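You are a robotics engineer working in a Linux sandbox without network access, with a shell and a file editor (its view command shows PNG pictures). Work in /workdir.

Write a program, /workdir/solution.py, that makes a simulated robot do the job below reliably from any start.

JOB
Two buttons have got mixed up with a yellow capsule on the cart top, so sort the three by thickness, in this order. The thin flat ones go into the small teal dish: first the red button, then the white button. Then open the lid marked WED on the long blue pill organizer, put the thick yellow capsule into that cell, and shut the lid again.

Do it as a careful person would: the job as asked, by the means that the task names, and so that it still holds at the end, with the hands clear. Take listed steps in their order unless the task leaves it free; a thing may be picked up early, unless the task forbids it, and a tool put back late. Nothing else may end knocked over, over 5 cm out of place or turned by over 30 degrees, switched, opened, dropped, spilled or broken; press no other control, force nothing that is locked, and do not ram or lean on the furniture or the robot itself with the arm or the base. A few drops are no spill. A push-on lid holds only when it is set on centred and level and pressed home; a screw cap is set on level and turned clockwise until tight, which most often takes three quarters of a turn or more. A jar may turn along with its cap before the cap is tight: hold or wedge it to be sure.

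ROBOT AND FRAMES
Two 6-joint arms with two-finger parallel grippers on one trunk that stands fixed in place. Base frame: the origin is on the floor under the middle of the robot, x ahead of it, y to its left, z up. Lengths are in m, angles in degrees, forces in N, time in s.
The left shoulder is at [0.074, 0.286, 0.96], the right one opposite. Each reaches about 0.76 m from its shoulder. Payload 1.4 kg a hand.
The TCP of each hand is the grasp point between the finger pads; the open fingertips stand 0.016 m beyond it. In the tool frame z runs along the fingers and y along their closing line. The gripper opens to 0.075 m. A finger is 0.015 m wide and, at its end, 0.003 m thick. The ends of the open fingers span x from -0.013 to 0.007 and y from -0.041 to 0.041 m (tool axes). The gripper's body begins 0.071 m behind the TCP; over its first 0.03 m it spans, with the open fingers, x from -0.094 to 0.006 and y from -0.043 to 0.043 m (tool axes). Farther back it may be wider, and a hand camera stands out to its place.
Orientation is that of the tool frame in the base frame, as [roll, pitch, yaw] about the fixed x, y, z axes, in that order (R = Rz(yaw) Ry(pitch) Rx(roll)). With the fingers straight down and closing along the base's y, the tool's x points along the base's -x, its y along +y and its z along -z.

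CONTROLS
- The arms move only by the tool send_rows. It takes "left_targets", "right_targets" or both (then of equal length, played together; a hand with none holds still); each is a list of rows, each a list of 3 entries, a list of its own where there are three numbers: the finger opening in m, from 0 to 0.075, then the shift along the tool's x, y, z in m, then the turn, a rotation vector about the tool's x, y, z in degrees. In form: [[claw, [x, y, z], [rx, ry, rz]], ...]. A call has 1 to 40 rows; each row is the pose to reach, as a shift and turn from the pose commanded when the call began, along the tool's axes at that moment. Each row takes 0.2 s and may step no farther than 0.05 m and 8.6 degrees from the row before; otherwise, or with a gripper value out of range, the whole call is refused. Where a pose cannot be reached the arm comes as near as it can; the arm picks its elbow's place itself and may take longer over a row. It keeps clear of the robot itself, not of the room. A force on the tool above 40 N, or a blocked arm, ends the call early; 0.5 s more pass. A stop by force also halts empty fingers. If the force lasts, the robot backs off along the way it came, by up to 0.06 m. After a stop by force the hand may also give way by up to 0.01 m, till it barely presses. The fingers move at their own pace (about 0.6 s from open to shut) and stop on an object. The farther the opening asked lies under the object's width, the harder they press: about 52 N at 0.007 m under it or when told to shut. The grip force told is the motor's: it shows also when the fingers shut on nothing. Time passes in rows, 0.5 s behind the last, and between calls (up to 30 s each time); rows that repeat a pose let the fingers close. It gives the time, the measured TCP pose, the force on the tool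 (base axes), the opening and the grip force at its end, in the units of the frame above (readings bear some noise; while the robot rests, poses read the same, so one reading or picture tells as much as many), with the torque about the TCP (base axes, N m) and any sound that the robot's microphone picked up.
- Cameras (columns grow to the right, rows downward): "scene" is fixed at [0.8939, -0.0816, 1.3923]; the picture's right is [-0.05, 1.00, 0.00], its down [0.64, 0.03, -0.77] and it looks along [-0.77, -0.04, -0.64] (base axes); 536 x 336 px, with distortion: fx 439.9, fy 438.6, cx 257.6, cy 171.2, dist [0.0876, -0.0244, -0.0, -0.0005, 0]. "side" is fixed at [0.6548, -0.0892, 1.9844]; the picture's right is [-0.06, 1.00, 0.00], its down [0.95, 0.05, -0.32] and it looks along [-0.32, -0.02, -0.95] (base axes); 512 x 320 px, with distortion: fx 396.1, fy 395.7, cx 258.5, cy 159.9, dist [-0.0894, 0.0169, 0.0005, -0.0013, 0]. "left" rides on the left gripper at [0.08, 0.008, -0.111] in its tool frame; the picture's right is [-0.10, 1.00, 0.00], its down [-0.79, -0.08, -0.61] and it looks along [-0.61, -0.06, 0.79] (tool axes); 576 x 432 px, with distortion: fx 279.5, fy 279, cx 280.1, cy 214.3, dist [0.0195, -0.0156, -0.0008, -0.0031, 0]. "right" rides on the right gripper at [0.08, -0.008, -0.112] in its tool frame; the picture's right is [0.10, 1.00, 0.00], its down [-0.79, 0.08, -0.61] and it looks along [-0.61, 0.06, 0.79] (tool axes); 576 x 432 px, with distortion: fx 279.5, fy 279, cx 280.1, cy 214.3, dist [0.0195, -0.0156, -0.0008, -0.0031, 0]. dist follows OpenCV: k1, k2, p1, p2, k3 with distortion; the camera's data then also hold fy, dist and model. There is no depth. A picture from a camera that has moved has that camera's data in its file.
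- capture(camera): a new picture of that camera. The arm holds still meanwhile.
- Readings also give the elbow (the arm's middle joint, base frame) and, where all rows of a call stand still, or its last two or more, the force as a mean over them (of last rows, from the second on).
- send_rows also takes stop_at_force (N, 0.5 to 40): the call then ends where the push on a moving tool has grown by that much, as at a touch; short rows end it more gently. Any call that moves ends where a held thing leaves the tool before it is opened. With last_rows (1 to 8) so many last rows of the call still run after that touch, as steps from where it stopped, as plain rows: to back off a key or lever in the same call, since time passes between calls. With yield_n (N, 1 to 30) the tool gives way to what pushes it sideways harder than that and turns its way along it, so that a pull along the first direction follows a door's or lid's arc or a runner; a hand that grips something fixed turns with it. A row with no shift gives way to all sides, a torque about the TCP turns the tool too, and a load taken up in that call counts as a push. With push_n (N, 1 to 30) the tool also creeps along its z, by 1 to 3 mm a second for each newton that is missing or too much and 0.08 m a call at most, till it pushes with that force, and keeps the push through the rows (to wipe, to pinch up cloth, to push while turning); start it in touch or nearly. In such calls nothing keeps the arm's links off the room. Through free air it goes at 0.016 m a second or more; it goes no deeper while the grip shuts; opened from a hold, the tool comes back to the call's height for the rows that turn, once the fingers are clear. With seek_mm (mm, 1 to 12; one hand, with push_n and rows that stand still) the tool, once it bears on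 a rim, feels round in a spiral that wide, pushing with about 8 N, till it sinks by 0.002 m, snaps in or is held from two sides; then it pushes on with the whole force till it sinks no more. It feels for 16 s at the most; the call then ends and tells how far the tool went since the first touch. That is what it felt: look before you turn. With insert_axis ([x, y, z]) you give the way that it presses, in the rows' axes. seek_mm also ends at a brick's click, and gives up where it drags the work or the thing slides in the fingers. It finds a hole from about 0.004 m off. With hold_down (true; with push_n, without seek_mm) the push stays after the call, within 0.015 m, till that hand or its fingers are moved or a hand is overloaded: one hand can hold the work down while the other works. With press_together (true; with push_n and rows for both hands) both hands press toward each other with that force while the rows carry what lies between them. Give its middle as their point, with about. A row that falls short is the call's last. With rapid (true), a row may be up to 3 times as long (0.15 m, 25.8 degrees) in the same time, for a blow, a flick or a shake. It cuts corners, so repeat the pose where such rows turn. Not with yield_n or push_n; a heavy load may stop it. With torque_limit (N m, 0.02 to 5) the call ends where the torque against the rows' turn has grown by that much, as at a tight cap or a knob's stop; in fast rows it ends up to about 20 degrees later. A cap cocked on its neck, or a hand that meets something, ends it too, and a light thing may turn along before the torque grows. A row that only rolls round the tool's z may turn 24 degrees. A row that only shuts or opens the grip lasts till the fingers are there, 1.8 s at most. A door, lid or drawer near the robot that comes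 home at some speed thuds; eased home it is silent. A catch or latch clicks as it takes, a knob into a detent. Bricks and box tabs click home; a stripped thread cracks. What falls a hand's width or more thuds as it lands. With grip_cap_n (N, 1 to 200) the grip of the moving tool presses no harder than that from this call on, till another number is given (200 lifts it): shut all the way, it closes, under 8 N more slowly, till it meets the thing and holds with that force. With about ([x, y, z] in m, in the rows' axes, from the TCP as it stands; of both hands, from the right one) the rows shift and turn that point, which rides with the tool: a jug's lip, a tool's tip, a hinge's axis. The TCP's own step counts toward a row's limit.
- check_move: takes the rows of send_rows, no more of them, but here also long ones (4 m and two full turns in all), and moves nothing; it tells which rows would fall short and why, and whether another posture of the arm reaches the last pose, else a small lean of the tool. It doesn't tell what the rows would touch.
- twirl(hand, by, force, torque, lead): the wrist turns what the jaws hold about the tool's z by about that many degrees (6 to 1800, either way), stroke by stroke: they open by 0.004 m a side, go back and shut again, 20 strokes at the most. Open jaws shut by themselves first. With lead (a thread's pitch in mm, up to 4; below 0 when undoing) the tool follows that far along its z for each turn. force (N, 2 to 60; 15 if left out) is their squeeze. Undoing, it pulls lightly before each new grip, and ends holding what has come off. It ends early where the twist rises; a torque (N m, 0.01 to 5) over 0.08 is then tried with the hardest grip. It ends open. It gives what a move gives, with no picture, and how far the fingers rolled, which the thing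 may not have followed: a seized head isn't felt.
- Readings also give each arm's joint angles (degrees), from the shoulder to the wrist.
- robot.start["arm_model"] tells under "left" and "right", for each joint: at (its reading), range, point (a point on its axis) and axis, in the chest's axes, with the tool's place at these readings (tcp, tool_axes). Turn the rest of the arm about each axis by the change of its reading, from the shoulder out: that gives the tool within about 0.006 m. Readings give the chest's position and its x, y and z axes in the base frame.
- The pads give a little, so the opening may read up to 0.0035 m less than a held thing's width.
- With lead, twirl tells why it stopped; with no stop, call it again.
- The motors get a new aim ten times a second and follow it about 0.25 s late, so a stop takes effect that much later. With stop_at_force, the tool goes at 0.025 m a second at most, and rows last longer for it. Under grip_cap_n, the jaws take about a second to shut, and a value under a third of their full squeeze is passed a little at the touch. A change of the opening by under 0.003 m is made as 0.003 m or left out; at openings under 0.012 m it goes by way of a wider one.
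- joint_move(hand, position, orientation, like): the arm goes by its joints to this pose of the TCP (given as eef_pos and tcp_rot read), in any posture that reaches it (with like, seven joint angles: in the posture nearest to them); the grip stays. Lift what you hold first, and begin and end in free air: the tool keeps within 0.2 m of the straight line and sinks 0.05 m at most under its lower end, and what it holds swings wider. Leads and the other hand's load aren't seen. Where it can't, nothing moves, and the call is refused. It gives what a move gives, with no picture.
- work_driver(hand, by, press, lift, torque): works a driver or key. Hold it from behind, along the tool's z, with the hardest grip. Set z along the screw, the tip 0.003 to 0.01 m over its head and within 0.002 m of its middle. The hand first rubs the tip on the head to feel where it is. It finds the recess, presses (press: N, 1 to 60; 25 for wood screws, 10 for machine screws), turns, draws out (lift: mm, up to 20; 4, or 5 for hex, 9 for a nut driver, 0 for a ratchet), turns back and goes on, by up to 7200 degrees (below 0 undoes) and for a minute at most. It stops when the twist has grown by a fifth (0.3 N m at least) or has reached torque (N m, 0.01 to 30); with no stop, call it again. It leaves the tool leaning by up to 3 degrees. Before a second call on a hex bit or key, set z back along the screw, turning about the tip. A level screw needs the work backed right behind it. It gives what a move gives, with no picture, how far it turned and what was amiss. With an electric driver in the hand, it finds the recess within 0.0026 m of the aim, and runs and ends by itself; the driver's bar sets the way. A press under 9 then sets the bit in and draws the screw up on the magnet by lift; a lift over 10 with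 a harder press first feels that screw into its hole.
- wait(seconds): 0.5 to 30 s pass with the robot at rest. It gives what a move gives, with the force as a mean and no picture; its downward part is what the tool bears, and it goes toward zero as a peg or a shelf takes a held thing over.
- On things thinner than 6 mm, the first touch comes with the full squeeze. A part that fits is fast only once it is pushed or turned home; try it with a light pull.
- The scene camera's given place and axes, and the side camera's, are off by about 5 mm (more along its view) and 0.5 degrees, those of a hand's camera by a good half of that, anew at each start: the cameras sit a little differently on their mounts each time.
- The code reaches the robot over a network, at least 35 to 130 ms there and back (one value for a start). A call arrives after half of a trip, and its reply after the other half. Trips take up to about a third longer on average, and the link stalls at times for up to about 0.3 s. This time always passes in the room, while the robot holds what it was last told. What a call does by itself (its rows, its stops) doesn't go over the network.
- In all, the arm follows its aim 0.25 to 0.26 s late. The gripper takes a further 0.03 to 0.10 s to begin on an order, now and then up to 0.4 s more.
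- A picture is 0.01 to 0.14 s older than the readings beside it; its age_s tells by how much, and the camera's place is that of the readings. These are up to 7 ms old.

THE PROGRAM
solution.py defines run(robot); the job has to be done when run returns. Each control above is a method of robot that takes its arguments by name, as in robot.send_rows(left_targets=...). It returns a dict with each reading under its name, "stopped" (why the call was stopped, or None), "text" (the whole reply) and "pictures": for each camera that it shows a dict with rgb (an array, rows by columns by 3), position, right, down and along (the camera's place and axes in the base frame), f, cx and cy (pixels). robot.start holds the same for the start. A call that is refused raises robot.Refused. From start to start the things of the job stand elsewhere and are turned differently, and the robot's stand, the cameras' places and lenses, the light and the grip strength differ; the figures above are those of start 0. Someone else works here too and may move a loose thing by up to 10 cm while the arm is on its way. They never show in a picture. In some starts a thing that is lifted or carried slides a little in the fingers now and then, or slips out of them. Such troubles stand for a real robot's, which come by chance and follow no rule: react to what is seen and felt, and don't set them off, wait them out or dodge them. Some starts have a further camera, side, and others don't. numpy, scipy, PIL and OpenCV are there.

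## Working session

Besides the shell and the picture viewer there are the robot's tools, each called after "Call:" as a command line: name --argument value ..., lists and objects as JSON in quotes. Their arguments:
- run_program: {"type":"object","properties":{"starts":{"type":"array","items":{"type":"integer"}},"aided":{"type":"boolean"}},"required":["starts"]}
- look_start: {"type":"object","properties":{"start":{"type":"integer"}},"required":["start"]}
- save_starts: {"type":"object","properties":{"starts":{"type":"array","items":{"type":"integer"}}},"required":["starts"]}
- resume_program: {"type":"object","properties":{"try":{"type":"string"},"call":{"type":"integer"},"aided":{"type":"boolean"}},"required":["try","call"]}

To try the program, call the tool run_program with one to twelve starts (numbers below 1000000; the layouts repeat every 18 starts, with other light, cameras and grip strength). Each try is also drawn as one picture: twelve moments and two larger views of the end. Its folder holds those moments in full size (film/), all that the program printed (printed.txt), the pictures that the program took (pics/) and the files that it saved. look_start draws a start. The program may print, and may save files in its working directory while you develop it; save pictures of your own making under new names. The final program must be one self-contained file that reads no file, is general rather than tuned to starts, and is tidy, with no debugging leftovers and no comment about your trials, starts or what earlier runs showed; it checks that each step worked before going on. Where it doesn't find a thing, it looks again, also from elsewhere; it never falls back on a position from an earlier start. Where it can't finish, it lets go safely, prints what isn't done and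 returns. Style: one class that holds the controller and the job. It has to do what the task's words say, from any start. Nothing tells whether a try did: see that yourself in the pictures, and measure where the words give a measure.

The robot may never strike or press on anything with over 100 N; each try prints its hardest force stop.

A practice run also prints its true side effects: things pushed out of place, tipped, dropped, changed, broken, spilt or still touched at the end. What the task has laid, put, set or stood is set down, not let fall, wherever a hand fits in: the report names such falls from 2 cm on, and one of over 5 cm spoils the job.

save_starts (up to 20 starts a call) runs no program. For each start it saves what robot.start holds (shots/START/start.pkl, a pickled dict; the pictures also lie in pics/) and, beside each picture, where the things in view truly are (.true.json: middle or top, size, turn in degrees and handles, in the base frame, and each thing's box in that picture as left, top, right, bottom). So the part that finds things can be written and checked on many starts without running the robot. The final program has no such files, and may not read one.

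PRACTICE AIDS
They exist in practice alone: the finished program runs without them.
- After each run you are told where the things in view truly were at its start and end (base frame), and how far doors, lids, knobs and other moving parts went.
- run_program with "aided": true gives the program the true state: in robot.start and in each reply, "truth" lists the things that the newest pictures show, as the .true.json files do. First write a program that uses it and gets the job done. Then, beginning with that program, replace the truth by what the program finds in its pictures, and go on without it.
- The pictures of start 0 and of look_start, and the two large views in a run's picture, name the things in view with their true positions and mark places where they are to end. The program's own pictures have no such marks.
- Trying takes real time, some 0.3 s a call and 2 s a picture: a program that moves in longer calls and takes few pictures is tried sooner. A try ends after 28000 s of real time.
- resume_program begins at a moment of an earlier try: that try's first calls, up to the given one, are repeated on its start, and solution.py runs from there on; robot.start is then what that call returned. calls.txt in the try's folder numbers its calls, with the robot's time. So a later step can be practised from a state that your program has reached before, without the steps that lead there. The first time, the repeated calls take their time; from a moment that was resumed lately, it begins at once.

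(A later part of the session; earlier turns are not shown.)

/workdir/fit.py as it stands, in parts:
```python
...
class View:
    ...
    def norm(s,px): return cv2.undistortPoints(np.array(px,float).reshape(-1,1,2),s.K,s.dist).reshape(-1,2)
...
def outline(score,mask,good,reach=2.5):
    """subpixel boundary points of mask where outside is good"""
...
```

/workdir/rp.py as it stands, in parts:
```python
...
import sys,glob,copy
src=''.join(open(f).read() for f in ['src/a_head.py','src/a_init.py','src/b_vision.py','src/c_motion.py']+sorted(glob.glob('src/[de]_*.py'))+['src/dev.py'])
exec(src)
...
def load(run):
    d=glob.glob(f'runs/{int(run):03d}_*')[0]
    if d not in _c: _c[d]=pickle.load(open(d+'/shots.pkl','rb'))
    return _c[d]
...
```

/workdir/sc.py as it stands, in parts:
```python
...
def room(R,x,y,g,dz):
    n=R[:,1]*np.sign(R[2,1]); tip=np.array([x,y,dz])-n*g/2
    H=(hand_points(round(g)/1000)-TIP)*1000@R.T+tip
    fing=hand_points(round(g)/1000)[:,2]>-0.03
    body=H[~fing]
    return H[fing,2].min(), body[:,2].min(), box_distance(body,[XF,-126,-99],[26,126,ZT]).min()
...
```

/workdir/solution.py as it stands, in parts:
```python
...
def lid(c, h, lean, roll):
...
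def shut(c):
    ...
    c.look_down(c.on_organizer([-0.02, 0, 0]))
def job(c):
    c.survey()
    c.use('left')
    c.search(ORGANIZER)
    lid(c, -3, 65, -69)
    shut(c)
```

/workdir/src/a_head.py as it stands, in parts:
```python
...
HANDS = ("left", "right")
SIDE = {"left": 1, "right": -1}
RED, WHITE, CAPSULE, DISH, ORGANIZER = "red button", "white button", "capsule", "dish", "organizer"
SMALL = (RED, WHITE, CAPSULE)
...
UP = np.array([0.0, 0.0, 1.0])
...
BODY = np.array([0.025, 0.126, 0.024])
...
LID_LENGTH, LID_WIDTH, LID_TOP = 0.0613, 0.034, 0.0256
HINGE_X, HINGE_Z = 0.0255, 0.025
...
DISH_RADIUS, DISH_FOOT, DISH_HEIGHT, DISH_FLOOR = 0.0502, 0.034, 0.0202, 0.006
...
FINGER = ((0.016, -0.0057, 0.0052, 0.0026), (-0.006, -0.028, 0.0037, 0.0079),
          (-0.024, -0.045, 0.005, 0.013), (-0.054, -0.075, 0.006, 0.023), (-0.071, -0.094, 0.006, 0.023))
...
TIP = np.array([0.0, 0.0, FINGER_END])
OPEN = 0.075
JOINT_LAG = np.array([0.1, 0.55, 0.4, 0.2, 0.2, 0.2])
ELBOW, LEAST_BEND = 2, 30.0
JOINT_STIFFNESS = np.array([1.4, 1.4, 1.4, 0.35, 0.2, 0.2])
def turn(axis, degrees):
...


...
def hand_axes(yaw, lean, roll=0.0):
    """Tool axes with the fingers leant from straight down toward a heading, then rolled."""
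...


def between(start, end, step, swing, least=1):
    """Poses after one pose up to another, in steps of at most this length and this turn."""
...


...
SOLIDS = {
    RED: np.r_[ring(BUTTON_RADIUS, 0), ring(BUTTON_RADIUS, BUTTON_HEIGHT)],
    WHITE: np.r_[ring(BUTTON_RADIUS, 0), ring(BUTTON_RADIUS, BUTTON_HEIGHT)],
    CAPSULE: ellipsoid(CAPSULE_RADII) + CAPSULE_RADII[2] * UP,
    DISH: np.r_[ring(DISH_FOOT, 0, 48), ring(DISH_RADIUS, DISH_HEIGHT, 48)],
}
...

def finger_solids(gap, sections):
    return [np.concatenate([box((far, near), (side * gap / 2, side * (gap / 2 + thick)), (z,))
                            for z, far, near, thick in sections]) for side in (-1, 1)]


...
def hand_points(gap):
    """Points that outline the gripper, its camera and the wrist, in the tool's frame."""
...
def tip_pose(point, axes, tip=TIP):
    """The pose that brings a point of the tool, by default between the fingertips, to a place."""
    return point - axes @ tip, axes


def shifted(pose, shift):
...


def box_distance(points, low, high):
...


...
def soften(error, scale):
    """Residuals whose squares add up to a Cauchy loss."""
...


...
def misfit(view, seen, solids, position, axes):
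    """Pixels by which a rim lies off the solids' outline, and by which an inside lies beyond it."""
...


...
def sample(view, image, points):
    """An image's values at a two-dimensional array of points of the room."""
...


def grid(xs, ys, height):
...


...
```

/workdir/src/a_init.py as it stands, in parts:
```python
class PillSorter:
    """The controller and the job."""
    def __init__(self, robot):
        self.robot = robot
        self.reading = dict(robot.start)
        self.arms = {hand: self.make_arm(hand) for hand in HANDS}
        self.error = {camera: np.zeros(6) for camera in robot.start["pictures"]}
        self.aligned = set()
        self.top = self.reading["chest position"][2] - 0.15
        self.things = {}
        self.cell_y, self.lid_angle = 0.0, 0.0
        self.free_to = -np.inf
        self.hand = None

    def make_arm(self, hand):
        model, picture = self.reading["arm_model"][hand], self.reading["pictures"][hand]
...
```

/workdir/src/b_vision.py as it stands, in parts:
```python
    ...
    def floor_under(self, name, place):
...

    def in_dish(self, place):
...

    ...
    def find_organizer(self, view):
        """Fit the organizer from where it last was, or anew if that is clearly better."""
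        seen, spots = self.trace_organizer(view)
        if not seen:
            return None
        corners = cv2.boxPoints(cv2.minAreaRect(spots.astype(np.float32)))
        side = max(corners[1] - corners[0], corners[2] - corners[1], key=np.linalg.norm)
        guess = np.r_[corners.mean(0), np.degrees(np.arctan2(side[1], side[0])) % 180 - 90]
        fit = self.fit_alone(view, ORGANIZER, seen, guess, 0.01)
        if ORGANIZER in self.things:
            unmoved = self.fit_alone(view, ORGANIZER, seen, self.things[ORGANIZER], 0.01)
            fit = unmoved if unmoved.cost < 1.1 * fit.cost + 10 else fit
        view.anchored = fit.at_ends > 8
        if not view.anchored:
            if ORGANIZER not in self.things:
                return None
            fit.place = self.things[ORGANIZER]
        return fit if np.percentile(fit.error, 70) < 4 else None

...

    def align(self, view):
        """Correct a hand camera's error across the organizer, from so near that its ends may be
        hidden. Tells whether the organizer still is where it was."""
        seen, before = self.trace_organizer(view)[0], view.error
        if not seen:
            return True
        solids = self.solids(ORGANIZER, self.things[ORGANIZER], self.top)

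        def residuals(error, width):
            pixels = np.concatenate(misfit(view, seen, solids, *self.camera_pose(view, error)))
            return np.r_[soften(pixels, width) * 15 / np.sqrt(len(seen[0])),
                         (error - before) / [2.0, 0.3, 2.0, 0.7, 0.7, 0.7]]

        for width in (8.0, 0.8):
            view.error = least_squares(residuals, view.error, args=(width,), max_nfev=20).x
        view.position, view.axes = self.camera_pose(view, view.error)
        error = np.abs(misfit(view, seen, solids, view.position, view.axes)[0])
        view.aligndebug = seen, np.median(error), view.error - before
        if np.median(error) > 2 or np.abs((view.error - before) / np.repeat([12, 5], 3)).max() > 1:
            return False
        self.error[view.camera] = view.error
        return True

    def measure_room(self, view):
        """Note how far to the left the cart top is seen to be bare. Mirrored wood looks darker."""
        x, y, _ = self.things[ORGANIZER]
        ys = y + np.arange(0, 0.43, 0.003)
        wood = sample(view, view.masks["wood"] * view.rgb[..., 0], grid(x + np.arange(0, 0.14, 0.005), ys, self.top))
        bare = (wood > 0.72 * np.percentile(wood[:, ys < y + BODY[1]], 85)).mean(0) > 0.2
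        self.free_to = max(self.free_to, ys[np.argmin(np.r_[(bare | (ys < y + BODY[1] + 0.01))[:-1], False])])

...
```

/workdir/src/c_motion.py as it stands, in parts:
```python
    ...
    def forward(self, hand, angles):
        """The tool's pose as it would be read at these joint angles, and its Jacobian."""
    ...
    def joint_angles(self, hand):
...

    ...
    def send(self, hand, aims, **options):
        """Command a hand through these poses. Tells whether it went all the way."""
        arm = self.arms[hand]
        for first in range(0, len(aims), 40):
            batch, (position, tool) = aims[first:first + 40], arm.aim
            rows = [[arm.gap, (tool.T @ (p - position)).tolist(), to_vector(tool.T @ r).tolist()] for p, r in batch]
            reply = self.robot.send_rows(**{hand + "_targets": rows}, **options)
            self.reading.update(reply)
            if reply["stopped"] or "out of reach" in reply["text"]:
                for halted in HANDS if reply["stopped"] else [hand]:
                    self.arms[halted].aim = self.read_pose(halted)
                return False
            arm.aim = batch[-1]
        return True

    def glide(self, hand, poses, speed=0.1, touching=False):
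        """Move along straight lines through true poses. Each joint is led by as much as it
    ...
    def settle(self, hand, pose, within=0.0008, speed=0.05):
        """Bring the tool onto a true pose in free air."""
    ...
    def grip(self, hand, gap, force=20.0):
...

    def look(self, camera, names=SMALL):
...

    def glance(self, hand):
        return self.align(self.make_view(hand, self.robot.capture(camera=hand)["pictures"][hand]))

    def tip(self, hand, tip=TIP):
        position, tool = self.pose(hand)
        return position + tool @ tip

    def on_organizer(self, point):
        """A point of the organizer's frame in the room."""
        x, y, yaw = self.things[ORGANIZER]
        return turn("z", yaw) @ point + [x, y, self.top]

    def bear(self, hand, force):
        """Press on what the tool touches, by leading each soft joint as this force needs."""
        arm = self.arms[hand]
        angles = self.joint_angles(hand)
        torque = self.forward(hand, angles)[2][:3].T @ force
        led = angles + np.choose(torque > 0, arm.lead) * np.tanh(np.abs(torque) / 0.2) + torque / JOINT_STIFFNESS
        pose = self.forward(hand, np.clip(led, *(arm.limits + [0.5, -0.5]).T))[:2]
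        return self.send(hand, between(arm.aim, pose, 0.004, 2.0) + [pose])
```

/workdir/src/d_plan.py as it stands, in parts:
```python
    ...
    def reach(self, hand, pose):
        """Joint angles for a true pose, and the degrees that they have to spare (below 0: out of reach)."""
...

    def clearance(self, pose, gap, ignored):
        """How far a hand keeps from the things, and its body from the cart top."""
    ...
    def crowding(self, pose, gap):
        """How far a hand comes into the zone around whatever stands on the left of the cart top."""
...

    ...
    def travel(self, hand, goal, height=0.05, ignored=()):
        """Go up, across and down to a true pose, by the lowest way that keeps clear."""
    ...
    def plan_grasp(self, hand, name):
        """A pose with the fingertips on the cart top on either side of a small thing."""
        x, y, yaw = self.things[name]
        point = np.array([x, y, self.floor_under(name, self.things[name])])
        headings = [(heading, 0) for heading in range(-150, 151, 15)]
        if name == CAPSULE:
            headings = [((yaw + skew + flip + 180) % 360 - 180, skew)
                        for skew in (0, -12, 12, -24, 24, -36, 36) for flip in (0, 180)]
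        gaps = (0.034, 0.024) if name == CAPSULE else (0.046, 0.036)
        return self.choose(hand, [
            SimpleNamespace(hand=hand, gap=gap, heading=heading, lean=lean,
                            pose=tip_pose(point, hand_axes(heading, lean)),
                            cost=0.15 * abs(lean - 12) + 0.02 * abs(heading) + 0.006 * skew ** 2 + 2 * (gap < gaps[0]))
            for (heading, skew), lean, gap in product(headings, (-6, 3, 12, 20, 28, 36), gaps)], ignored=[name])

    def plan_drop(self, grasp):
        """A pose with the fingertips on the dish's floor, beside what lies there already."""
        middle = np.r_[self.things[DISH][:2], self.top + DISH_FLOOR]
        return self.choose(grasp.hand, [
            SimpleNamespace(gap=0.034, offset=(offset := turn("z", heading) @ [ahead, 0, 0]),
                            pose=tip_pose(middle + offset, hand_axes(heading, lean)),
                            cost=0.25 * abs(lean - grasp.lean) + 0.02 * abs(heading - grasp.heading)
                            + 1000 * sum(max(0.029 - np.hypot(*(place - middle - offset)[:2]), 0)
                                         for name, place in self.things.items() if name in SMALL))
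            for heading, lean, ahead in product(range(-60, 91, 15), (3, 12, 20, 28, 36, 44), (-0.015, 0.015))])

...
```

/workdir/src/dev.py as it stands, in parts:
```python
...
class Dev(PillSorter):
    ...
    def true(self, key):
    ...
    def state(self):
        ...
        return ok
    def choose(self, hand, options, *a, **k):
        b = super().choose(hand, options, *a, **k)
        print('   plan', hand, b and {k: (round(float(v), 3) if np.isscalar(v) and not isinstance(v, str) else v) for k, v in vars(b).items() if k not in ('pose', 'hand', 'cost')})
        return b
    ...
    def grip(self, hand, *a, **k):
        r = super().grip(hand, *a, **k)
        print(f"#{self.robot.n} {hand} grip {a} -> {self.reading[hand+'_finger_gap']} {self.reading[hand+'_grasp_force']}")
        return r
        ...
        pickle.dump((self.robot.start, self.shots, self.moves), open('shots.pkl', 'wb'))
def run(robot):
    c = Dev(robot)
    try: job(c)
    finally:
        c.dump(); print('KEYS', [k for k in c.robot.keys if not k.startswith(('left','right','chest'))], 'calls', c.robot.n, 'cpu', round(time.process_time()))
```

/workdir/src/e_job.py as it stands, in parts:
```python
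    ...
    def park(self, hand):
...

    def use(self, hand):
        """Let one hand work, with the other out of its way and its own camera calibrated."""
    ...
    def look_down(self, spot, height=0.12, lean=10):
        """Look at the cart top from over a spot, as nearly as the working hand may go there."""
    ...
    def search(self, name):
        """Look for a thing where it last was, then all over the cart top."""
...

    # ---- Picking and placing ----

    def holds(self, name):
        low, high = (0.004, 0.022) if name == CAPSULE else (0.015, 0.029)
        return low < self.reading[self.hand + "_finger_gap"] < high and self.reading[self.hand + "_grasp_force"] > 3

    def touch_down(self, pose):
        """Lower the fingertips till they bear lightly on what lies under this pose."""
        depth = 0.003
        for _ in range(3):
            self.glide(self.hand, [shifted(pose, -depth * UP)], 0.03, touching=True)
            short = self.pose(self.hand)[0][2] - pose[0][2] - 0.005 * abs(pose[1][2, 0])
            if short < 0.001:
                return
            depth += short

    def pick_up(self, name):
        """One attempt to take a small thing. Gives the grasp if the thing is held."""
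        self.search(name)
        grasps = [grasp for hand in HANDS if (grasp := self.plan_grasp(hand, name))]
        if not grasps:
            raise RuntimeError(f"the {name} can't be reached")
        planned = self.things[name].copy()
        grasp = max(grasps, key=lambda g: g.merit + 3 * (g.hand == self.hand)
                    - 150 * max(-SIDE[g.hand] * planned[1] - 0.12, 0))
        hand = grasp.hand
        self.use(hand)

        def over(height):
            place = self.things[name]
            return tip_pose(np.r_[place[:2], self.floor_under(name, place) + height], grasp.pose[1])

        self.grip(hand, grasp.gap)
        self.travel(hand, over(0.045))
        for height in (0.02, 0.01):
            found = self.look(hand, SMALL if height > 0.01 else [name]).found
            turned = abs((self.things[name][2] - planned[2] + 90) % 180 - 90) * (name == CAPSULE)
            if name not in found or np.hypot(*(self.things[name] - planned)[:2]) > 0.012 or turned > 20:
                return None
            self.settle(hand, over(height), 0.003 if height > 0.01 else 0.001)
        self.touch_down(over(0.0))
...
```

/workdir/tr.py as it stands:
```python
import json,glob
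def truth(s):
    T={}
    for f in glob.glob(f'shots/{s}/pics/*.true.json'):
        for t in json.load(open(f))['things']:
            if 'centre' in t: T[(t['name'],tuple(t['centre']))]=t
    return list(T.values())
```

```bash
cd /workdir && head -42 runs/017_start9/printed.txt | tail -24 | cut -c1-230
```

```text
#14 t=42.6 left tip to [409.  120.8 120. ] miss [0.2 1.2 0.3] 0.4deg F [-5.1, 1.3, -1.5] 
#15 look left err [-1.9  3.8 -4.6  2.4 -0.6  0.2] A org[3.7 1. ] dis[-1.2 -2.4] red[-0.4 -0. ] whi[-1.5 -1.2] cap[-1.3 -0.5]
SPARE (array([ 38.5,  24.7, 157.5, -62.4, 120.3,  87.8]), np.float64(17.454697746585694)) 0.008989648733739575
#16 left grip (0.026, 200.0) -> 0.0256 0.2
#18 t=54.9 left tip to [354.5  66.3  65. ] miss [1.8 2.4 0.2] 0.4deg F [1.0, 0.1, 2.4] 
   plan right {'gap': 0.0, 'choice': (75, 34), 'room': 0.042, 'merit': 12.0, 'left_over': 57.563}
#19 right grip (0.0,) -> 0.0007 0.0
#20 t=67.3 right tip to [417.4  43.   60.6] miss [-1.6 -0.1 -1.6] 0.2deg F [0.3, -0.5, 1.4] 
#21 glance right False err [-3.1 11.8 -2.   1.7 -3.5 -2.4] (211, np.float64(0.89), array([ 0.5, -1.7, -1.7, -7.6, -0.8, -0.6]))
#22 t=69.5 right tip to [417.4  43.   37.6] miss [ 0.   0.7 -0.3] 0.2deg F [0.9, 0.5, 2.0] 
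#23 t=71.5 right tip to [417.4  43.   28.6] miss [0.2 1.  1.4] 0.1deg F [3.3, 1.6, 4.7] 
#24 bear right [-0. -0. -8.] F [1.2, 0.2, 11.3] tip [-11.8 -78.6  28.9] org [([0.426, 0.12, 0.812], -90.0, 0)] lid [-0.0] 
#25 bear right [ -0.  -0. -16.] F [-2.1, -2.6, 17.7] tip [-11.9 -79.6  27.2] org [([0.426, 0.12, 0.812], -90.0, 0)] lid [-0.0] 
#26 look left err [-0.5  5.1 -8.8  2.3  0.8  0.2] A org[ 2.3 -0.4]
#27 t=80.5 left tip to [373.2  95.8  35. ] miss [ 0.7 -0.6 -0.4] 0.3deg F [-1.2, -2.5, 2.5] 
#28 t=82.3 left tip to [382.2  95.8  25. ] miss [-0.6  1.9 -0.5] 0.4deg F [-1.5, 0.3, 2.1] 
#29 t=83.9 left tip to [382.2  95.8  25. ] miss [ 0.3  0.7 -0.2] 0.1deg F [-2.1, 0.2, 2.2] 
#30 t=86.4 left tip to [403.7  95.7  25. ] miss [-3.6 -1.6 -3.7] 0.9deg F [-3.9, 1.3, 2.2] 
IN [-28.2 -25.7  21.2] 0.0257 0.6 [-3.9, 1.3, 2.2] [-2.5, -2.5, 17.3] org [([0.426, 0.12, 0.812], -90.0, 0)] lid [-0.0] 
#32 left grip (0.0, 4) -> 0.0157 5.0
PINCH 4 [-26.5 -27.3  24.7] 0.0157 5.0 [-4.8, 0.5, 1.9] [-2.6, -2.1, 16.8] org [([0.431, 0.12, 0.812], -92.0, 0)] lid [0.1] 
#33 left grip (0.0, 10) -> 0.0145 7.6
PINCH 10 [-26.1 -27.3  24.9] 0.0145 7.6 [-5.0, 0.9, 0.2] [-3.0, -2.3, 17.8] org [([0.432, 0.12, 0.812], -92.0, 0)] lid [0.1] 
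#34 left grip (0.0, 16) -> 0.0141 14.4
```

```bash
cd /workdir && cat > t8.py <<'EOF'
__name__='x'
import glob,pickle
exec(''.join(open(f).read() for f in ['src/a_head.py','src/a_init.py','src/b_vision.py','src/c_motion.py','src/d_plan.py']))
from tr import truth
d=pickle.load(open('shots/9/start.pkl','rb'))
c=PillSorter(SimpleNamespace(start=d)); c.top=0.8
c.things={ORGANIZER:np.array([.43,.12,0])}
axes=hand_axes(-3,65,-69); gap=.026; finger=TIP+[0,gap/2,0]
at=lambda x,y,z,tip=TIP: tip_pose(c.on_organizer([x,y,z]),axes,tip)
P=[at(-.055,-.024,.035),at(-.046,-.024,.025),at(-.0245,-.024,.025),at(-.03,-.005,.017,finger)]
ys=np.arange(.08,-.11,-.01)
print('    ',' '.join(f'{y*1000:4.0f}' for y in ys))
for x in np.arange(-.05,-.125,-.01):
    row=[]
    for y in ys:
        c.things[CAPSULE]=np.r_[.43+x,.12+y,0]
        row.append(min((lambda pts: box_distance((pts-[*c.things[CAPSULE][:2],.8]),np.r_[SOLIDS[CAPSULE].min(0)[:2],-1],SOLIDS[CAPSULE].max(0)).min())(hand_points(gap)@p[1].T+p[0]) for p in P))
    print(f'{x*1000:4.0f}',' '.join(f'{r*1000:4.0f}' for r in row))
del c.things[CAPSULE]
for s in range(18):
    d=pickle.load(open(f'shots/{s}/start.pkl','rb')); T=truth(s)
    c=PillSorter(SimpleNamespace(start=d)); c.top=0.8
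    g=lambda k:[np.r_[t['centre'][:2],t['yaw']] for t in T if t['name'].endswith(k)]
    c.things={ORGANIZER:g('organizer')[0]*[1,1,0]}
    c.free_to=[t for t in T if 'bracket' in t['name']][0]['centre'][1]-0.094
    line=f'{s} {c.things[ORGANIZER][:2]} free {c.free_to-c.things[ORGANIZER][1]:.3f} '
    for h in (-13,-3,7):
      for l in (59,65):
        axes=hand_axes(h,l,-69)
        P=[at(-.075,-.055,.065),at(-.0245,-.024,.025),at(.039,-.004,.076,finger)]
        line+=f' | h{h} l{l} '+' '.join(f'{c.reach("left",p)[1]:.0f}' for p in P)+f' c{1000*max(c.crowding(p,gap) for p in P):.0f}'
    print(line)
EOF
python3 t8.py
```

```text
       80   70   60   50   40   30   20   10    0  -10  -20  -30  -40  -50  -60  -70  -80  -90 -100
 -50   39   34   30   26   21   17   12    9    5    3    0    2   11   21   31   40   48   57   66
 -60   38   34   30   26   21   18   14   10    7    3    0    2   11   21   31   40   48   57   66
 -70   38   34   30   26   23   19   15   12    8    4    1    3   13   22   32   42   50   59   68
 -80   38   34   30   27   23   20   16   13    9    6    4    6   15   24   34   43   53   62   63
 -90   35   33   30   27   25   21   17   14   10    7    6    9   18   27   36   46   54   54   54
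-100   34   32   28   26   22   21   17   14   13    8    7   11   19   27   35   43   44   44   46
-110   34   32   27   26   21   19   14   13    9    8    6    7   16   25   34   35   35   35   37
-120   34   32   27   26   21   19   14   13    8    7    5    7   16   25   28   27   26   26   28
0 [ 0.47  -0.027] free 0.267  | h-13 l59 22 29 35 c0 | h-13 l65 26 32 37 c0 | h-3 l59 10 19 26 c0 | h-3 l65 14 22 29 c0 | h7 l59 -4 5 15 c0 | h7 l65 -1 9 19 c0
1 [0.47  0.106] free 0.184  | h-13 l59 25 29 44 c0 | h-13 l65 21 25 40 c0 | h-3 l59 23 30 36 c0 | h-3 l65 24 27 38 c0 | h7 l59 10 20 27 c0 | h7 l65 13 24 30 c0
2 [0.47  0.059] free 0.181  | h-13 l59 29 35 41 c0 | h-13 l65 29 31 42 c0 | h-3 l59 18 26 32 c0 | h-3 l65 21 29 35 c0 | h7 l59 3 15 23 c0 | h7 l65 7 18 26 c0
3 [0.5  0.02] free 0.220  | h-13 l59 29 35 39 c0 | h-13 l65 32 37 41 c0 | h-3 l59 18 25 31 c0 | h-3 l65 22 29 34 c0 | h7 l59 4 14 21 c0 | h7 l65 8 18 25 c0
4 [0.47  0.117] free 0.173  | h-13 l59 23 27 44 c0 | h-13 l65 19 24 38 c0 | h-3 l59 24 28 37 c0 | h-3 l65 22 25 39 c0 | h7 l59 11 22 29 c0 | h7 l65 15 25 31 c0
5 [0.47 0.1 ] free 0.140  | h-13 l59 26 29 44 c32 | h-13 l65 22 26 40 c33 | h-3 l59 22 30 36 c17 | h-3 l65 25 28 38 c17 | h7 l59 9 19 27 c2 | h7 l65 12 23 30 c1
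6 [0.47  0.197] free 0.143  | h-13 l59 13 20 39 c29 | h-13 l65 9 17 34 c30 | h-3 l59 14 20 37 c14 | h-3 l65 10 16 32 c14 | h7 l59 18 21 37 c0 | h7 l65 13 18 33 c0
7 [0.498 0.07 ] free 0.220  | h-13 l59 33 38 42 c0 | h-13 l65 31 33 43 c0 | h-3 l59 22 30 35 c0 | h-3 l65 26 32 37 c0 | h7 l59 9 19 26 c0 | h7 l65 13 22 29 c0
8 [0.47  0.113] free 0.177  | h-13 l59 24 28 44 c0 | h-13 l65 20 24 39 c0 | h-3 l59 24 29 37 c0 | h-3 l65 23 26 39 c0 | h7 l59 10 21 28 c0 | h7 l65 14 24 31 c0
9 [0.426 0.12 ] free 0.220  | h-13 l59 16 18 33 c0 | h-13 l65 12 15 28 c0 | h-3 l59 18 20 34 c0 | h-3 l65 16 17 29 c0 | h7 l59 3 17 26 c0 | h7 l65 5 20 29 c0
10 [0.44 0.07] free 0.220  | h-13 l59 27 28 40 c0 | h-13 l65 23 24 37 c0 | h-3 l59 15 25 32 c0 | h-3 l65 18 28 34 c0 | h7 l59 -0 12 22 c0 | h7 l65 2 16 25 c0
11 [0.447 0.07 ] free 0.220  | h-13 l59 28 29 40 c0 | h-13 l65 24 26 38 c0 | h-3 l59 16 25 32 c0 | h-3 l65 19 28 34 c0 | h7 l59 1 13 22 c0 | h7 l65 3 17 25 c0
12 [0.478 0.07 ] free 0.220  | h-13 l59 31 35 42 c0 | h-13 l65 28 31 43 c0 | h-3 l59 20 28 34 c0 | h-3 l65 23 31 36 c0 | h7 l59 6 17 24 c0 | h7 l65 10 20 28 c0
13 [0.502 0.12 ] free 0.220  | h-13 l59 29 34 46 c0 | h-13 l65 24 28 46 c0 | h-3 l59 28 34 39 c0 | h-3 l65 27 31 40 c0 | h7 l59 16 25 30 c0 | h7 l65 20 28 33 c0
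14 [ 0.47  -0.023] free 0.263  | h-13 l59 23 30 35 c0 | h-13 l65 26 32 37 c0 | h-3 l59 10 19 26 c0 | h-3 l65 14 23 29 c0 | h7 l59 -3 6 15 c0 | h7 l65 -1 10 19 c0
15 [0.52  0.103] free 0.187  | h-13 l59 34 40 45 c0 | h-13 l65 30 32 46 c0 | h-3 l59 28 34 38 c0 | h-3 l65 30 36 40 c0 | h7 l59 16 24 30 c0 | h7 l65 20 27 32 c0
16 [0.52  0.075] free 0.165  | h-13 l59 35 40 43 c7 | h-13 l65 34 35 44 c8 | h-3 l59 25 31 36 c0 | h-3 l65 28 34 38 c0 | h7 l59 13 21 27 c0 | h7 l65 17 25 30 c0
17 [0.449 0.02 ] free 0.220  | h-13 l59 24 31 37 c0 | h-13 l65 27 34 38 c0 | h-3 l59 11 21 28 c0 | h-3 l65 15 24 31 c0 | h7 l59 -3 7 17 c0 | h7 l65 -1 11 21 c0
```

```bash
cd /workdir && cp -r src src_ctx4 && python3 - <<'EOF'
import re
p='src/e_job.py'; s=open(p).read()
head=s[:s.index('    # ---- Picking and placing ----')]
body='''    # ---- Picking and placing ----

    def holds(self, name):
        low, high = (0.004, 0.022) if name == CAPSULE else (0.015, 0.029)
        return low < self.reading[self.hand + "_finger_gap"] < high and self.reading[self.hand + "_grasp_force"] > 3

    def touch_down(self, pose):
        """Lower the fingertips till they bear lightly on what lies under this pose."""
        depth, height = 0.003, np.inf
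        for _ in range(3):
            self.glide(self.hand, [shifted(pose, -depth * UP)], 0.03, touching=True)
            before, height = height, self.pose(self.hand)[0][2] - pose[0][2] - 0.005 * abs(pose[1][2, 0])
            if height < 0.001 or before - height < 0.0005:
                return
            depth += height

    def pick_up(self, name, plan_goal):
        """One attempt to take a small thing, if possible with a hand that also reaches its goal.
        Gives the grasp if the thing is held."""
        self.search(name)
        grasps = [grasp for hand in HANDS if (grasp := self.plan_grasp(hand, name))]
        if not grasps:
            raise RuntimeError(f"the {name} can't be reached")
        planned = self.things[name].copy()
        grasp = max(grasps, key=lambda g: g.merit + 3 * (g.hand == self.hand) + 15 * bool(plan_goal(g))
                    - 150 * max(-SIDE[g.hand] * planned[1] - 0.12, 0))
        hand = grasp.hand
        self.use(hand)

        def over(height):
            place = self.things[name]
            return tip_pose(np.r_[place[:2], self.floor_under(name, place) + height], grasp.pose[1])

        self.grip(hand, grasp.gap)
        self.travel(hand, over(0.045))
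        for height in (0.02, 0.01):
            found = self.look(hand, SMALL if height > 0.01 else [name]).found
            turned = abs((self.things[name][2] - planned[2] + 90) % 180 - 90) * (name == CAPSULE)
            if name not in found or np.hypot(*(self.things[name] - planned)[:2]) > 0.012 or turned > 20:
                return None
            self.settle(hand, over(height), 0.003 if height > 0.01 else 0.001)
        self.touch_down(over(0.0))
        self.grip(hand, 0.0, 10.0 if name == CAPSULE else 25.0)
        if self.holds(name):
            self.glide(hand, [tip_pose(self.tip(hand) * [1, 1, 0] + (self.top + CARRY) * UP, grasp.pose[1])], 0.05)
        if self.holds(name):
            del self.things[name]
            return grasp
        self.release(grasp.gap)
        return None

    def release(self, gap):
        self.grip(self.hand, gap)
        self.glide(self.hand, [shifted(self.pose(self.hand), 0.04 * UP)], 0.05)

    def carry(self, name, *poses):
        """Take the held thing low over the cart top through these poses. Tells whether it is still held."""
        for pose in poses:
            if self.holds(name):
                self.travel(self.hand, pose, CARRY)
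        return self.holds(name)

    def set_down(self, name, goal):
        self.settle(self.hand, shifted(goal.pose, 0.012 * UP), 0.002)
        self.touch_down(goal.pose)
        self.things[name] = np.r_[self.tip(self.hand)[:2], goal.heading]
        self.release(goal.gap)

    def set_aside(self, name, grasp):
        goal = self.plan_aside(grasp)
        if not goal:
            raise RuntimeError(f"there is no room for the {name}")
        if self.carry(name, shifted(goal.pose, CARRY * UP)):
            self.set_down(name, goal)

    def move(self, name, plan_goal, put, arrived):
        """Take a small thing to its goal till it is seen there. A hand that doesn't reach
        the goal leaves the thing for the other hand."""
        for _ in range(8):
            grasp = self.pick_up(name, plan_goal)
            if grasp:
                (put if plan_goal(grasp) else self.set_aside)(name, grasp)
                if arrived(name):
                    return
        raise RuntimeError(f"the {name} couldn't be moved")

    # ---- The buttons ----

    def put_in_dish(self, name, grasp):
        """Set the held button down in the dish, going round the organizer's end."""
        x, y, _ = self.in_organizer(self.tip(self.hand))
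        if y > -BODY[1]:
            self.carry(name, tip_pose(self.on_organizer([x, -BODY[1] - 0.025, CARRY]), grasp.pose[1]))
        for _ in range(5):
            goal, planned = self.plan_dish(grasp), self.things[DISH].copy()
            if not goal:
                return self.set_aside(name, grasp)
            if not self.carry(name, shifted(goal.pose, (CARRY - DISH_FLOOR) * UP)):
                return
            if DISH not in self.look(self.hand, [other for other in (RED, WHITE) if other != name]).found:
                self.look("scene", ())
                continue
            shift = (self.things[DISH] - planned) * [1, 1, 0]
            if np.linalg.norm(shift) < 0.012:
                goal.pose = shifted(goal.pose, shift)
                return self.set_down(name, goal)
        self.set_aside(name, grasp)

    def seen_in_dish(self, name):
        self.search(name)
        return self.in_dish(self.things[name])

    def sort_button(self, name):
        self.move(name, self.plan_dish, self.put_in_dish, self.seen_in_dish)

    # ---- The lid ----

    def at_cell(self, point, plan, tip=TIP):
        """The planned way to hold the tool, with its tip at a point reckoned from the cell."""
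        return tip_pose(self.on_organizer(np.add(point, [0, self.cell_y, 0])),
                        turn("z", self.things[ORGANIZER][2]) @ plan.axes, tip)

    def look_at_lid(self):
        """Look at the organizer from above, and take the lid's angle from its outline."""
        for ahead in (0.0, -0.04, 0.03):
            view = self.look_down(self.on_organizer([ahead, self.cell_y, 0]))
            if ORGANIZER in view.found and view.anchored:
                self.measure_lid(view)
                return view
            self.look("scene", ())
        raise RuntimeError("the organizer is nowhere to be seen")

    def hold_organizer(self):
        """Bear on a shut lid with the right hand, for the organizer is light and loose."""
        point = [-0.012, -0.078, LID_TOP]
        plan = self.plan_at_cell("right", point, 0.0, [
            (heading, lean, 0, 0.1 * abs(heading - 75) + 0.3 * abs(lean - 34))
            for heading, lean in product(range(55, 96, 5), (26, 30, 34, 38))], spare=12)
        if not plan:
            raise RuntimeError("the organizer can't be held")
        self.arms["right"].parked = False
        self.grip("right", 0.0)
        planned = self.things[ORGANIZER]
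        self.travel("right", self.at_cell(point + 0.035 * UP, plan), 0.07)
        if not self.organizer_stays(planned):
            return False
        self.settle("right", self.at_cell(point + 0.012 * UP, plan), 0.002)
        self.glide("right", [self.at_cell(point + 0.003 * UP, plan)], 0.02, touching=True)
        return self.bear("right", -8 * UP) and self.bear("right", -16 * UP) and self.organizer_stays(planned)

    def organizer_stays(self, place):
        found = self.look("left", ()).found
        return ORGANIZER in found and np.all(np.abs(self.things[ORGANIZER] - place) < [0.01, 0.01, 5])

    def undo_catch(self, plan, offset):
        """With the jaws slanting, one finger gets under the lid's lip and the other onto the next
        lid, which is thus kept shut. Squeezing lifts the lip till the catch gives."""
        y = offset - 0.024
        self.settle("left", self.at_cell([-0.055, y, 0.035], plan), 0.003)
        self.settle("left", self.at_cell([-0.046, y, 0.025], plan), 0.001)
        self.glide("left", [self.at_cell([-0.0245, y, 0.025], plan)], 0.02, touching=True)
        self.grip("left", 0.0, 4.0)
        self.grip("left", 0.0, 10.0)
        latched = self.reading["left_finger_gap"]
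        for force in (16.0, 22.0, 28.0, 36.0, 45.0):
            self.grip("left", 0.0, force)
            if self.reading["left_finger_gap"] < latched - 0.001 - 0.00006 * force:
                break
        self.grip("left", plan.gap, 200.0)

    def swing_lid(self, plan):
        """Raise the lid on the lower finger. A finger that stays behind tells that the catch still holds."""
        finger = TIP + [0, plan.gap / 2, 0]
        under = self.at_cell([-0.030, -0.005, 0.017], plan, finger)
        arc = [self.at_cell(lid_point(0.053, angle) - [0, 0.004, 0], plan, finger) for angle in range(10, 107, 16)]
        self.glide("left", [under], 0.03, touching=True)
        self.glide("left", arc[:2], 0.03, touching=True)
        if arc[1][0][2] - self.pose("left")[0][2] < 0.008:
            self.glide("left", arc[2:], 0.04, touching=True)
            self.lid_angle = 104.0
        else:
            self.glide("left", [under, shifted(under, turn("z", self.things[ORGANIZER][2]) @ [-0.03, 0, 0.008])], 0.03, True)
        self.glide("left", [self.at_cell([-0.065, 0, 0.09], plan, finger)], 0.05)

    def plan_catch(self):
        plan = self.plan_at_cell("left", [-0.0245, -0.024, 0.025], 0.026, [
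            (heading, lean, -69, abs(heading + 3) + abs(lean - 65))
            for heading, lean in product((-13, -8, -3, 2, 7), (59, 62, 65))], (ORGANIZER, CAPSULE))
        if not plan:
            raise RuntimeError("the lid can't be reached")
        return plan

    def lid_is_free(self, name):
        """Whether a thing is seen to lie out of the way of the hand that undoes the catch."""
        self.search(name)
        plan = self.plan_catch()
        others = [other for other in self.things if other != name]
        return min(self.clearance(self.at_cell([x, -0.024, 0.025], plan), plan.gap, others)
                   for x in (-0.046, -0.0245)) > 0.008

    def open_lid(self):
        self.use("left")
        if not self.lid_is_free(CAPSULE):
            self.move(CAPSULE, self.plan_aside, self.set_aside, self.lid_is_free)
            self.use("left")
        self.look_at_lid()
        for offset in (0.0, 0.002, -0.002, 0.004, -0.004):
            plan = self.plan_catch()
            self.grip("left", plan.gap, 200.0)
            self.travel("left", self.at_cell([-0.075, -0.055, 0.065], plan), 0.06)
            if self.hold_organizer():
                self.undo_catch(plan, offset)
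                self.swing_lid(plan)
            self.bear("right", -3 * UP)
            self.glide("right", [shifted(self.pose("right"), 0.05 * UP)], 0.05)
            self.use("left")
            self.look_at_lid()
            if self.lid_angle > 90:
                return
            if self.lid_angle > 0:
                self.lower_lid()
                self.look_at_lid()
        raise RuntimeError("the lid doesn't open")

    def lower_lid(self):
        """Push the lid down from behind with shut fingers, and leave them resting on it."""
        hand, behind = self.hand, np.array([0.07, 0.0, 0.066])
        plan = self.plan_at_cell(hand, behind, 0.0, [(0, lean, 0, 0.3 * abs(lean - 18)) for lean in range(10, 51, 2)],
                                 spare=15, tip=HEEL)
        if not plan:
            raise RuntimeError("the open lid can't be reached")
        self.grip(hand, 0.0, 200.0)
        self.travel(hand, self.at_cell(behind + 0.045 * UP, plan, HEEL), 0.11)
        self.look(hand, ())
        self.settle(hand, self.at_cell(behind + 0.03 * UP, plan, HEEL), 0.004)
        way = [behind] + [lid_point(0.043, angle) + 0.003 * UP for angle in (90, 70, 50, 30, 14)]
        self.glide(hand, [self.at_cell(point, plan, HEEL) for point in way], 0.04, touching=True)
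        self.settle(hand, self.at_cell([-0.017, 0, 0.04], plan, HEEL), 0.002)
        self.glide(hand, [self.at_cell([-0.017, 0, 0.028], plan, HEEL)], 0.02, touching=True)
        self.lid_angle = 0.0

    def shut_lid(self):
        """Press the lid home, over the organizer's base so as not to tip it, till the catch clicks."""
        for _ in range(3):
            self.look_at_lid()
            self.clicked = False
            self.lower_lid()
            way = turn("z", self.things[ORGANIZER][2]) @ [0.12, 0, -1]
            for force in (5, 9, 13, 17, 21, 26, 31, 36):
                if not self.clicked:
                    self.bear(self.hand, force * way, briefly=force > 20)
            self.bear(self.hand, 3 * way)
            self.glide(self.hand, [shifted(self.pose(self.hand), 0.05 * UP)], 0.04)
            if self.clicked:
                return
        raise RuntimeError("the lid doesn't click shut")

    # ---- The capsule ----

    def put_in_cell(self, name, grasp):
        """Bring the held capsule over the cell from the front and let it go inside."""
        hand, plan = self.hand, self.plan_cell(grasp)
        if not self.carry(name, self.at_cell([-0.065, 0, CARRY], plan)):
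            return
        for point, within in (([-0.002, 0, CARRY], 0.002), ([-0.002, 0, 0.033], 0.0008)):
            self.look(hand, ())
            self.settle(hand, self.at_cell(point, plan), within)
        if self.holds(name):
            self.glide(hand, [self.at_cell([-0.002, 0, 0.013], plan)], 0.02, touching=True)
            self.release(max(self.reading[hand + "_finger_gap"] + 0.005, 0.014))

    def seen_in_cell(self, name):
        return self.cell_is_filled(self.look_down(self.on_organizer([0.04, self.cell_y, 0]), 0.11))

    def fill_cell(self):
        self.move(CAPSULE, self.plan_cell, self.put_in_cell, self.seen_in_cell)

    # ---- The job ----

    def work(self):
        steps = [("find the things", self.survey),
                 ("put the red button into the dish", lambda: self.sort_button(RED)),
                 ("put the white button into the dish", lambda: self.sort_button(WHITE)),
                 ("open the WED lid", self.open_lid),
                 ("put the capsule into the WED cell", self.fill_cell),
                 ("shut the WED lid", self.shut_lid)]
        try:
            while steps:
                steps[0][1]()
                del steps[0]
        except (RuntimeError, self.robot.Refused) as trouble:
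            print(f"Stopped, as {trouble}. Not done: {', '.join(words for words, _ in steps)}.")
        for hand in HANDS:
            self.park(hand)
'''
open(p,'w').write(head+body)

p='src/d_plan.py'; s=open(p).read()
s=s[:s.index('    def plan_drop(self, grasp):')]+'''    def plan_dish(self, grasp):
        """A pose with the fingertips on the dish's floor, beside what lies there already."""
        middle = np.r_[self.things[DISH][:2], self.top + DISH_FLOOR]
        options = []
        for heading, lean, ahead in product(range(-60, 91, 15), (3, 12, 20, 28, 36, 44), (-0.015, 0.015)):
            point = middle + turn("z", heading) @ [ahead, 0, 0]
            overlap = sum(max(0.029 - np.hypot(*(place - point)[:2]), 0)
                          for name, place in self.things.items() if name in SMALL)
            options.append(SimpleNamespace(
                gap=0.034, heading=heading, pose=tip_pose(point, hand_axes(heading, lean)),
                cost=0.15 * abs(lean - grasp.lean) + 0.02 * abs(heading - grasp.heading) + 1000 * overlap))
        return self.choose(grasp.hand, options, spare=22)

    def plan_aside(self, grasp):
        """A free place before the organizer that both hands reach, and where the lid's catch stays in reach."""
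        heading, options = self.things[ORGANIZER][2], []
        for y, lean in product((-0.12, -0.09, -0.065, 0.045, 0.07), (12, 20, 28, 36)):
            point = self.on_organizer([-0.068, self.cell_y + y, 0])
            options.append(SimpleNamespace(
                gap=grasp.gap, heading=heading, pose=tip_pose(point, hand_axes(heading, lean)),
                cost=0.15 * abs(lean - grasp.lean) + 100 * max(abs(point[1]) - 0.1, 0) + 10 * abs(y)))
        return self.choose(grasp.hand, options, ignored=[grasp.name])

    def plan_at_cell(self, hand, point, gap, poses, ignored=(ORGANIZER,), spare=8.0, tip=TIP):
        """Tool axes for work at a point reckoned from the cell, out of (heading, lean, roll, cost)."""
        options = [SimpleNamespace(gap=gap, axes=hand_axes(*pose[:3]), cost=pose[3]) for pose in poses]
        for option in options:
            option.pose = self.at_cell(point, option, tip)
        return self.choose(hand, options, ignored, spare)

    def plan_cell(self, grasp):
        """The hand leans far enough to keep its sloping fingers off the open lid."""
        return self.plan_at_cell(grasp.hand, [0, 0, 0.013], 0.01,
                                 [(0, lean, 0, 0.3 * lean) for lean in range(22, 39, 2)], (ORGANIZER, CAPSULE), 15)
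'''
s=s.replace("SimpleNamespace(hand=hand, gap=gap, heading=heading, lean=lean,","SimpleNamespace(name=name, hand=hand, gap=gap, heading=heading, lean=lean,")
open(p,'w').write(s)

p='src/c_motion.py'; s=open(p).read()
s=s.replace('''            self.reading.update(reply)
''','''            self.reading.update(reply)
            self.clicked |= "click" in str(reply.get("heard"))
''')
s=s[:s.index('    def glance(self, hand):')]+s[s.index('    def tip(self, hand'):]
s=s[:s.index('    def bear(self, hand, force):')]+'''    def in_organizer(self, point):
        return (point - self.on_organizer(np.zeros(3))) @ turn("z", self.things[ORGANIZER][2])

    def bear(self, hand, force, briefly=False):
        """Press on what the tool touches, by leading each soft joint as this force needs.
        A long lead is taken back within the call, or the arm would count as blocked."""
        arm = self.arms[hand]
        angles = self.joint_angles(hand)
        torque = self.forward(hand, angles)[2][:3].T @ force
        lead = np.choose(torque > 0, arm.lead) * np.tanh(np.abs(torque) / 0.2) + torque / JOINT_STIFFNESS
        if not briefly:
            lead /= max(np.abs(lead).max() / MOST_LEAD, 1.0)
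        pose = self.forward(hand, np.clip(angles + lead, *(arm.limits + [0.5, -0.5]).T))[:2]
        aims = between(arm.aim, pose, 0.004, 2.0) + [pose]
        return self.send(hand, aims + briefly * ([pose] + between(pose, arm.aim, 0.01, 4.0)))
'''
open(p,'w').write(s)

p='src/a_head.py'; s=open(p).read()
s=s.replace("OPEN = 0.075\n","HEEL = TIP + [FINGER[0][2], 0.0, 0.0]\nOPEN, CARRY = 0.075, 0.04\n")
s=s.replace("ELBOW, LEAST_BEND = 2, 30.0","ELBOW, LEAST_BEND, MOST_LEAD = 2, 30.0, 8.3")
s=s.replace('''def finger_solids(gap''','''def lid_point(radius, angle):
    """A point of the cell's lid, this far from the hinge."""
    return [HINGE_X, 0, HINGE_Z] + turn("y", angle) @ [-radius, 0, 0]


def finger_solids(gap''')
open(p,'w').write(s)

p='src/a_init.py'; s=open(p).read()
s=s.replace("        self.hand = None\n","        self.hand = None\n        self.clicked = False\n")
open(p,'w').write(s)

p='src/b_vision.py'; s=open(p).read()
s=s[:s.index('    def align(self, view):')]+'''    def measure_lid(self, view):
        """Take the lid's angle from the organizer's outline. A lid that is just ajar looks shut."""
        def cost(angle):
            self.lid_angle = angle
            solids = self.solids(ORGANIZER, self.things[ORGANIZER], self.top)
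            error = np.concatenate(misfit(view, view.found[ORGANIZER].seen, solids, view.position, view.axes))
            return (soften(error, 2.0) ** 2).sum() + 30 * (angle > 0)

        self.lid_angle = min([0, *range(30, 113, 2)], key=cost)

    def cell_is_filled(self, view):
        """Whether a patch of the capsule's colour shows in the open cell."""
        points = grid(np.arange(-0.024, 0.024, 0.001), self.cell_y + np.arange(-0.015, 0.0151, 0.001), 0.012)
        red, green, blue = np.moveaxis(sample(view, view.rgb, self.on_organizer(points)), -1, 0)
        view.yellow = ((red + green) / 2 > 1.3 * blue + 4).sum()
        return ORGANIZER in view.found and view.yellow > 60

'''+s[s.index('    def measure_room(self, view):'):]
s=s.replace("np.percentile(fit.error, 70) < 4","np.percentile(fit.error, 60) < 4")
open(p,'w').write(s)

p='src/c_motion.py'; s=open(p).read()
s=s.replace('''        """A point of the organizer's frame in the room."""
        x, y, yaw = self.things[ORGANIZER]
        return turn("z", yaw) @ point + [x, y, self.top]''','''        """Points of the organizer's frame in the room."""
        x, y, yaw = self.things[ORGANIZER]
        return point @ turn("z", yaw).T + [x, y, self.top]''')
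open(p,'w').write(s)

p='src/dev.py'; s=open(p).read()
s=s[:s.index('    def align(self, view):')]+s[s.index('    def choose(self, hand'):]
s=s.replace("if k not in ('pose', 'hand', 'cost')})","if k not in ('pose', 'hand', 'cost', 'axes')}, b and f'lean {np.degrees(np.arccos(-b.pose[1][2,2])):.0f} head {np.degrees(np.arctan2(b.pose[1][1,2],b.pose[1][0,2])):.0f}')")
s=s.replace('''    def bear(self, hand, force):
        ok = super().bear(hand, force)''','''    def measure_lid(self, view):
        super().measure_lid(view); print('   LID', self.lid_angle, self.state())
    def cell_is_filled(self, view):
        r = super().cell_is_filled(view); print('   FILLED', r, view.yellow, [(t['centre'], t['yaw']) for t in self.true('capsule')]); return r
    def bear(self, hand, force, **k):
        ok = super().bear(hand, force, **k)''')
s=s.replace('''-> {self.reading[hand+'_finger_gap']} {self.reading[hand+'_grasp_force']}")''','''-> {self.reading[hand+'_finger_gap']} {self.reading[hand+'_grasp_force']}", f'tip {self.in_organizer(self.tip(hand))*1000}' if ORGANIZER in self.things else '', self.state() if hand == 'left' else '')''')
s=s.replace("def run(robot):",'''for _n in 'survey sort_button pick_up put_in_dish set_aside open_lid hold_organizer undo_catch swing_lid fill_cell put_in_cell lower_lid shut_lid'.split():
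    def _f(self, *a, _n=_n, **k):
        print(f'== {_n}', *[x for x in a if isinstance(x, (str, float))], f'#{self.robot.n}')
        return getattr(PillSorter, _n)(self, *a, **k)
    setattr(Dev, _n, _f)
def run(robot):''')
open(p,'w').write(s)
open('exp/all.py','w').write("def job(c):\n    c.work()\n")
EOF
./build.sh src/dev.py exp/all.py; python3 -m pyflakes solution.py 2>&1 | head
```

```text
python3.13: No module named pyflakes
```

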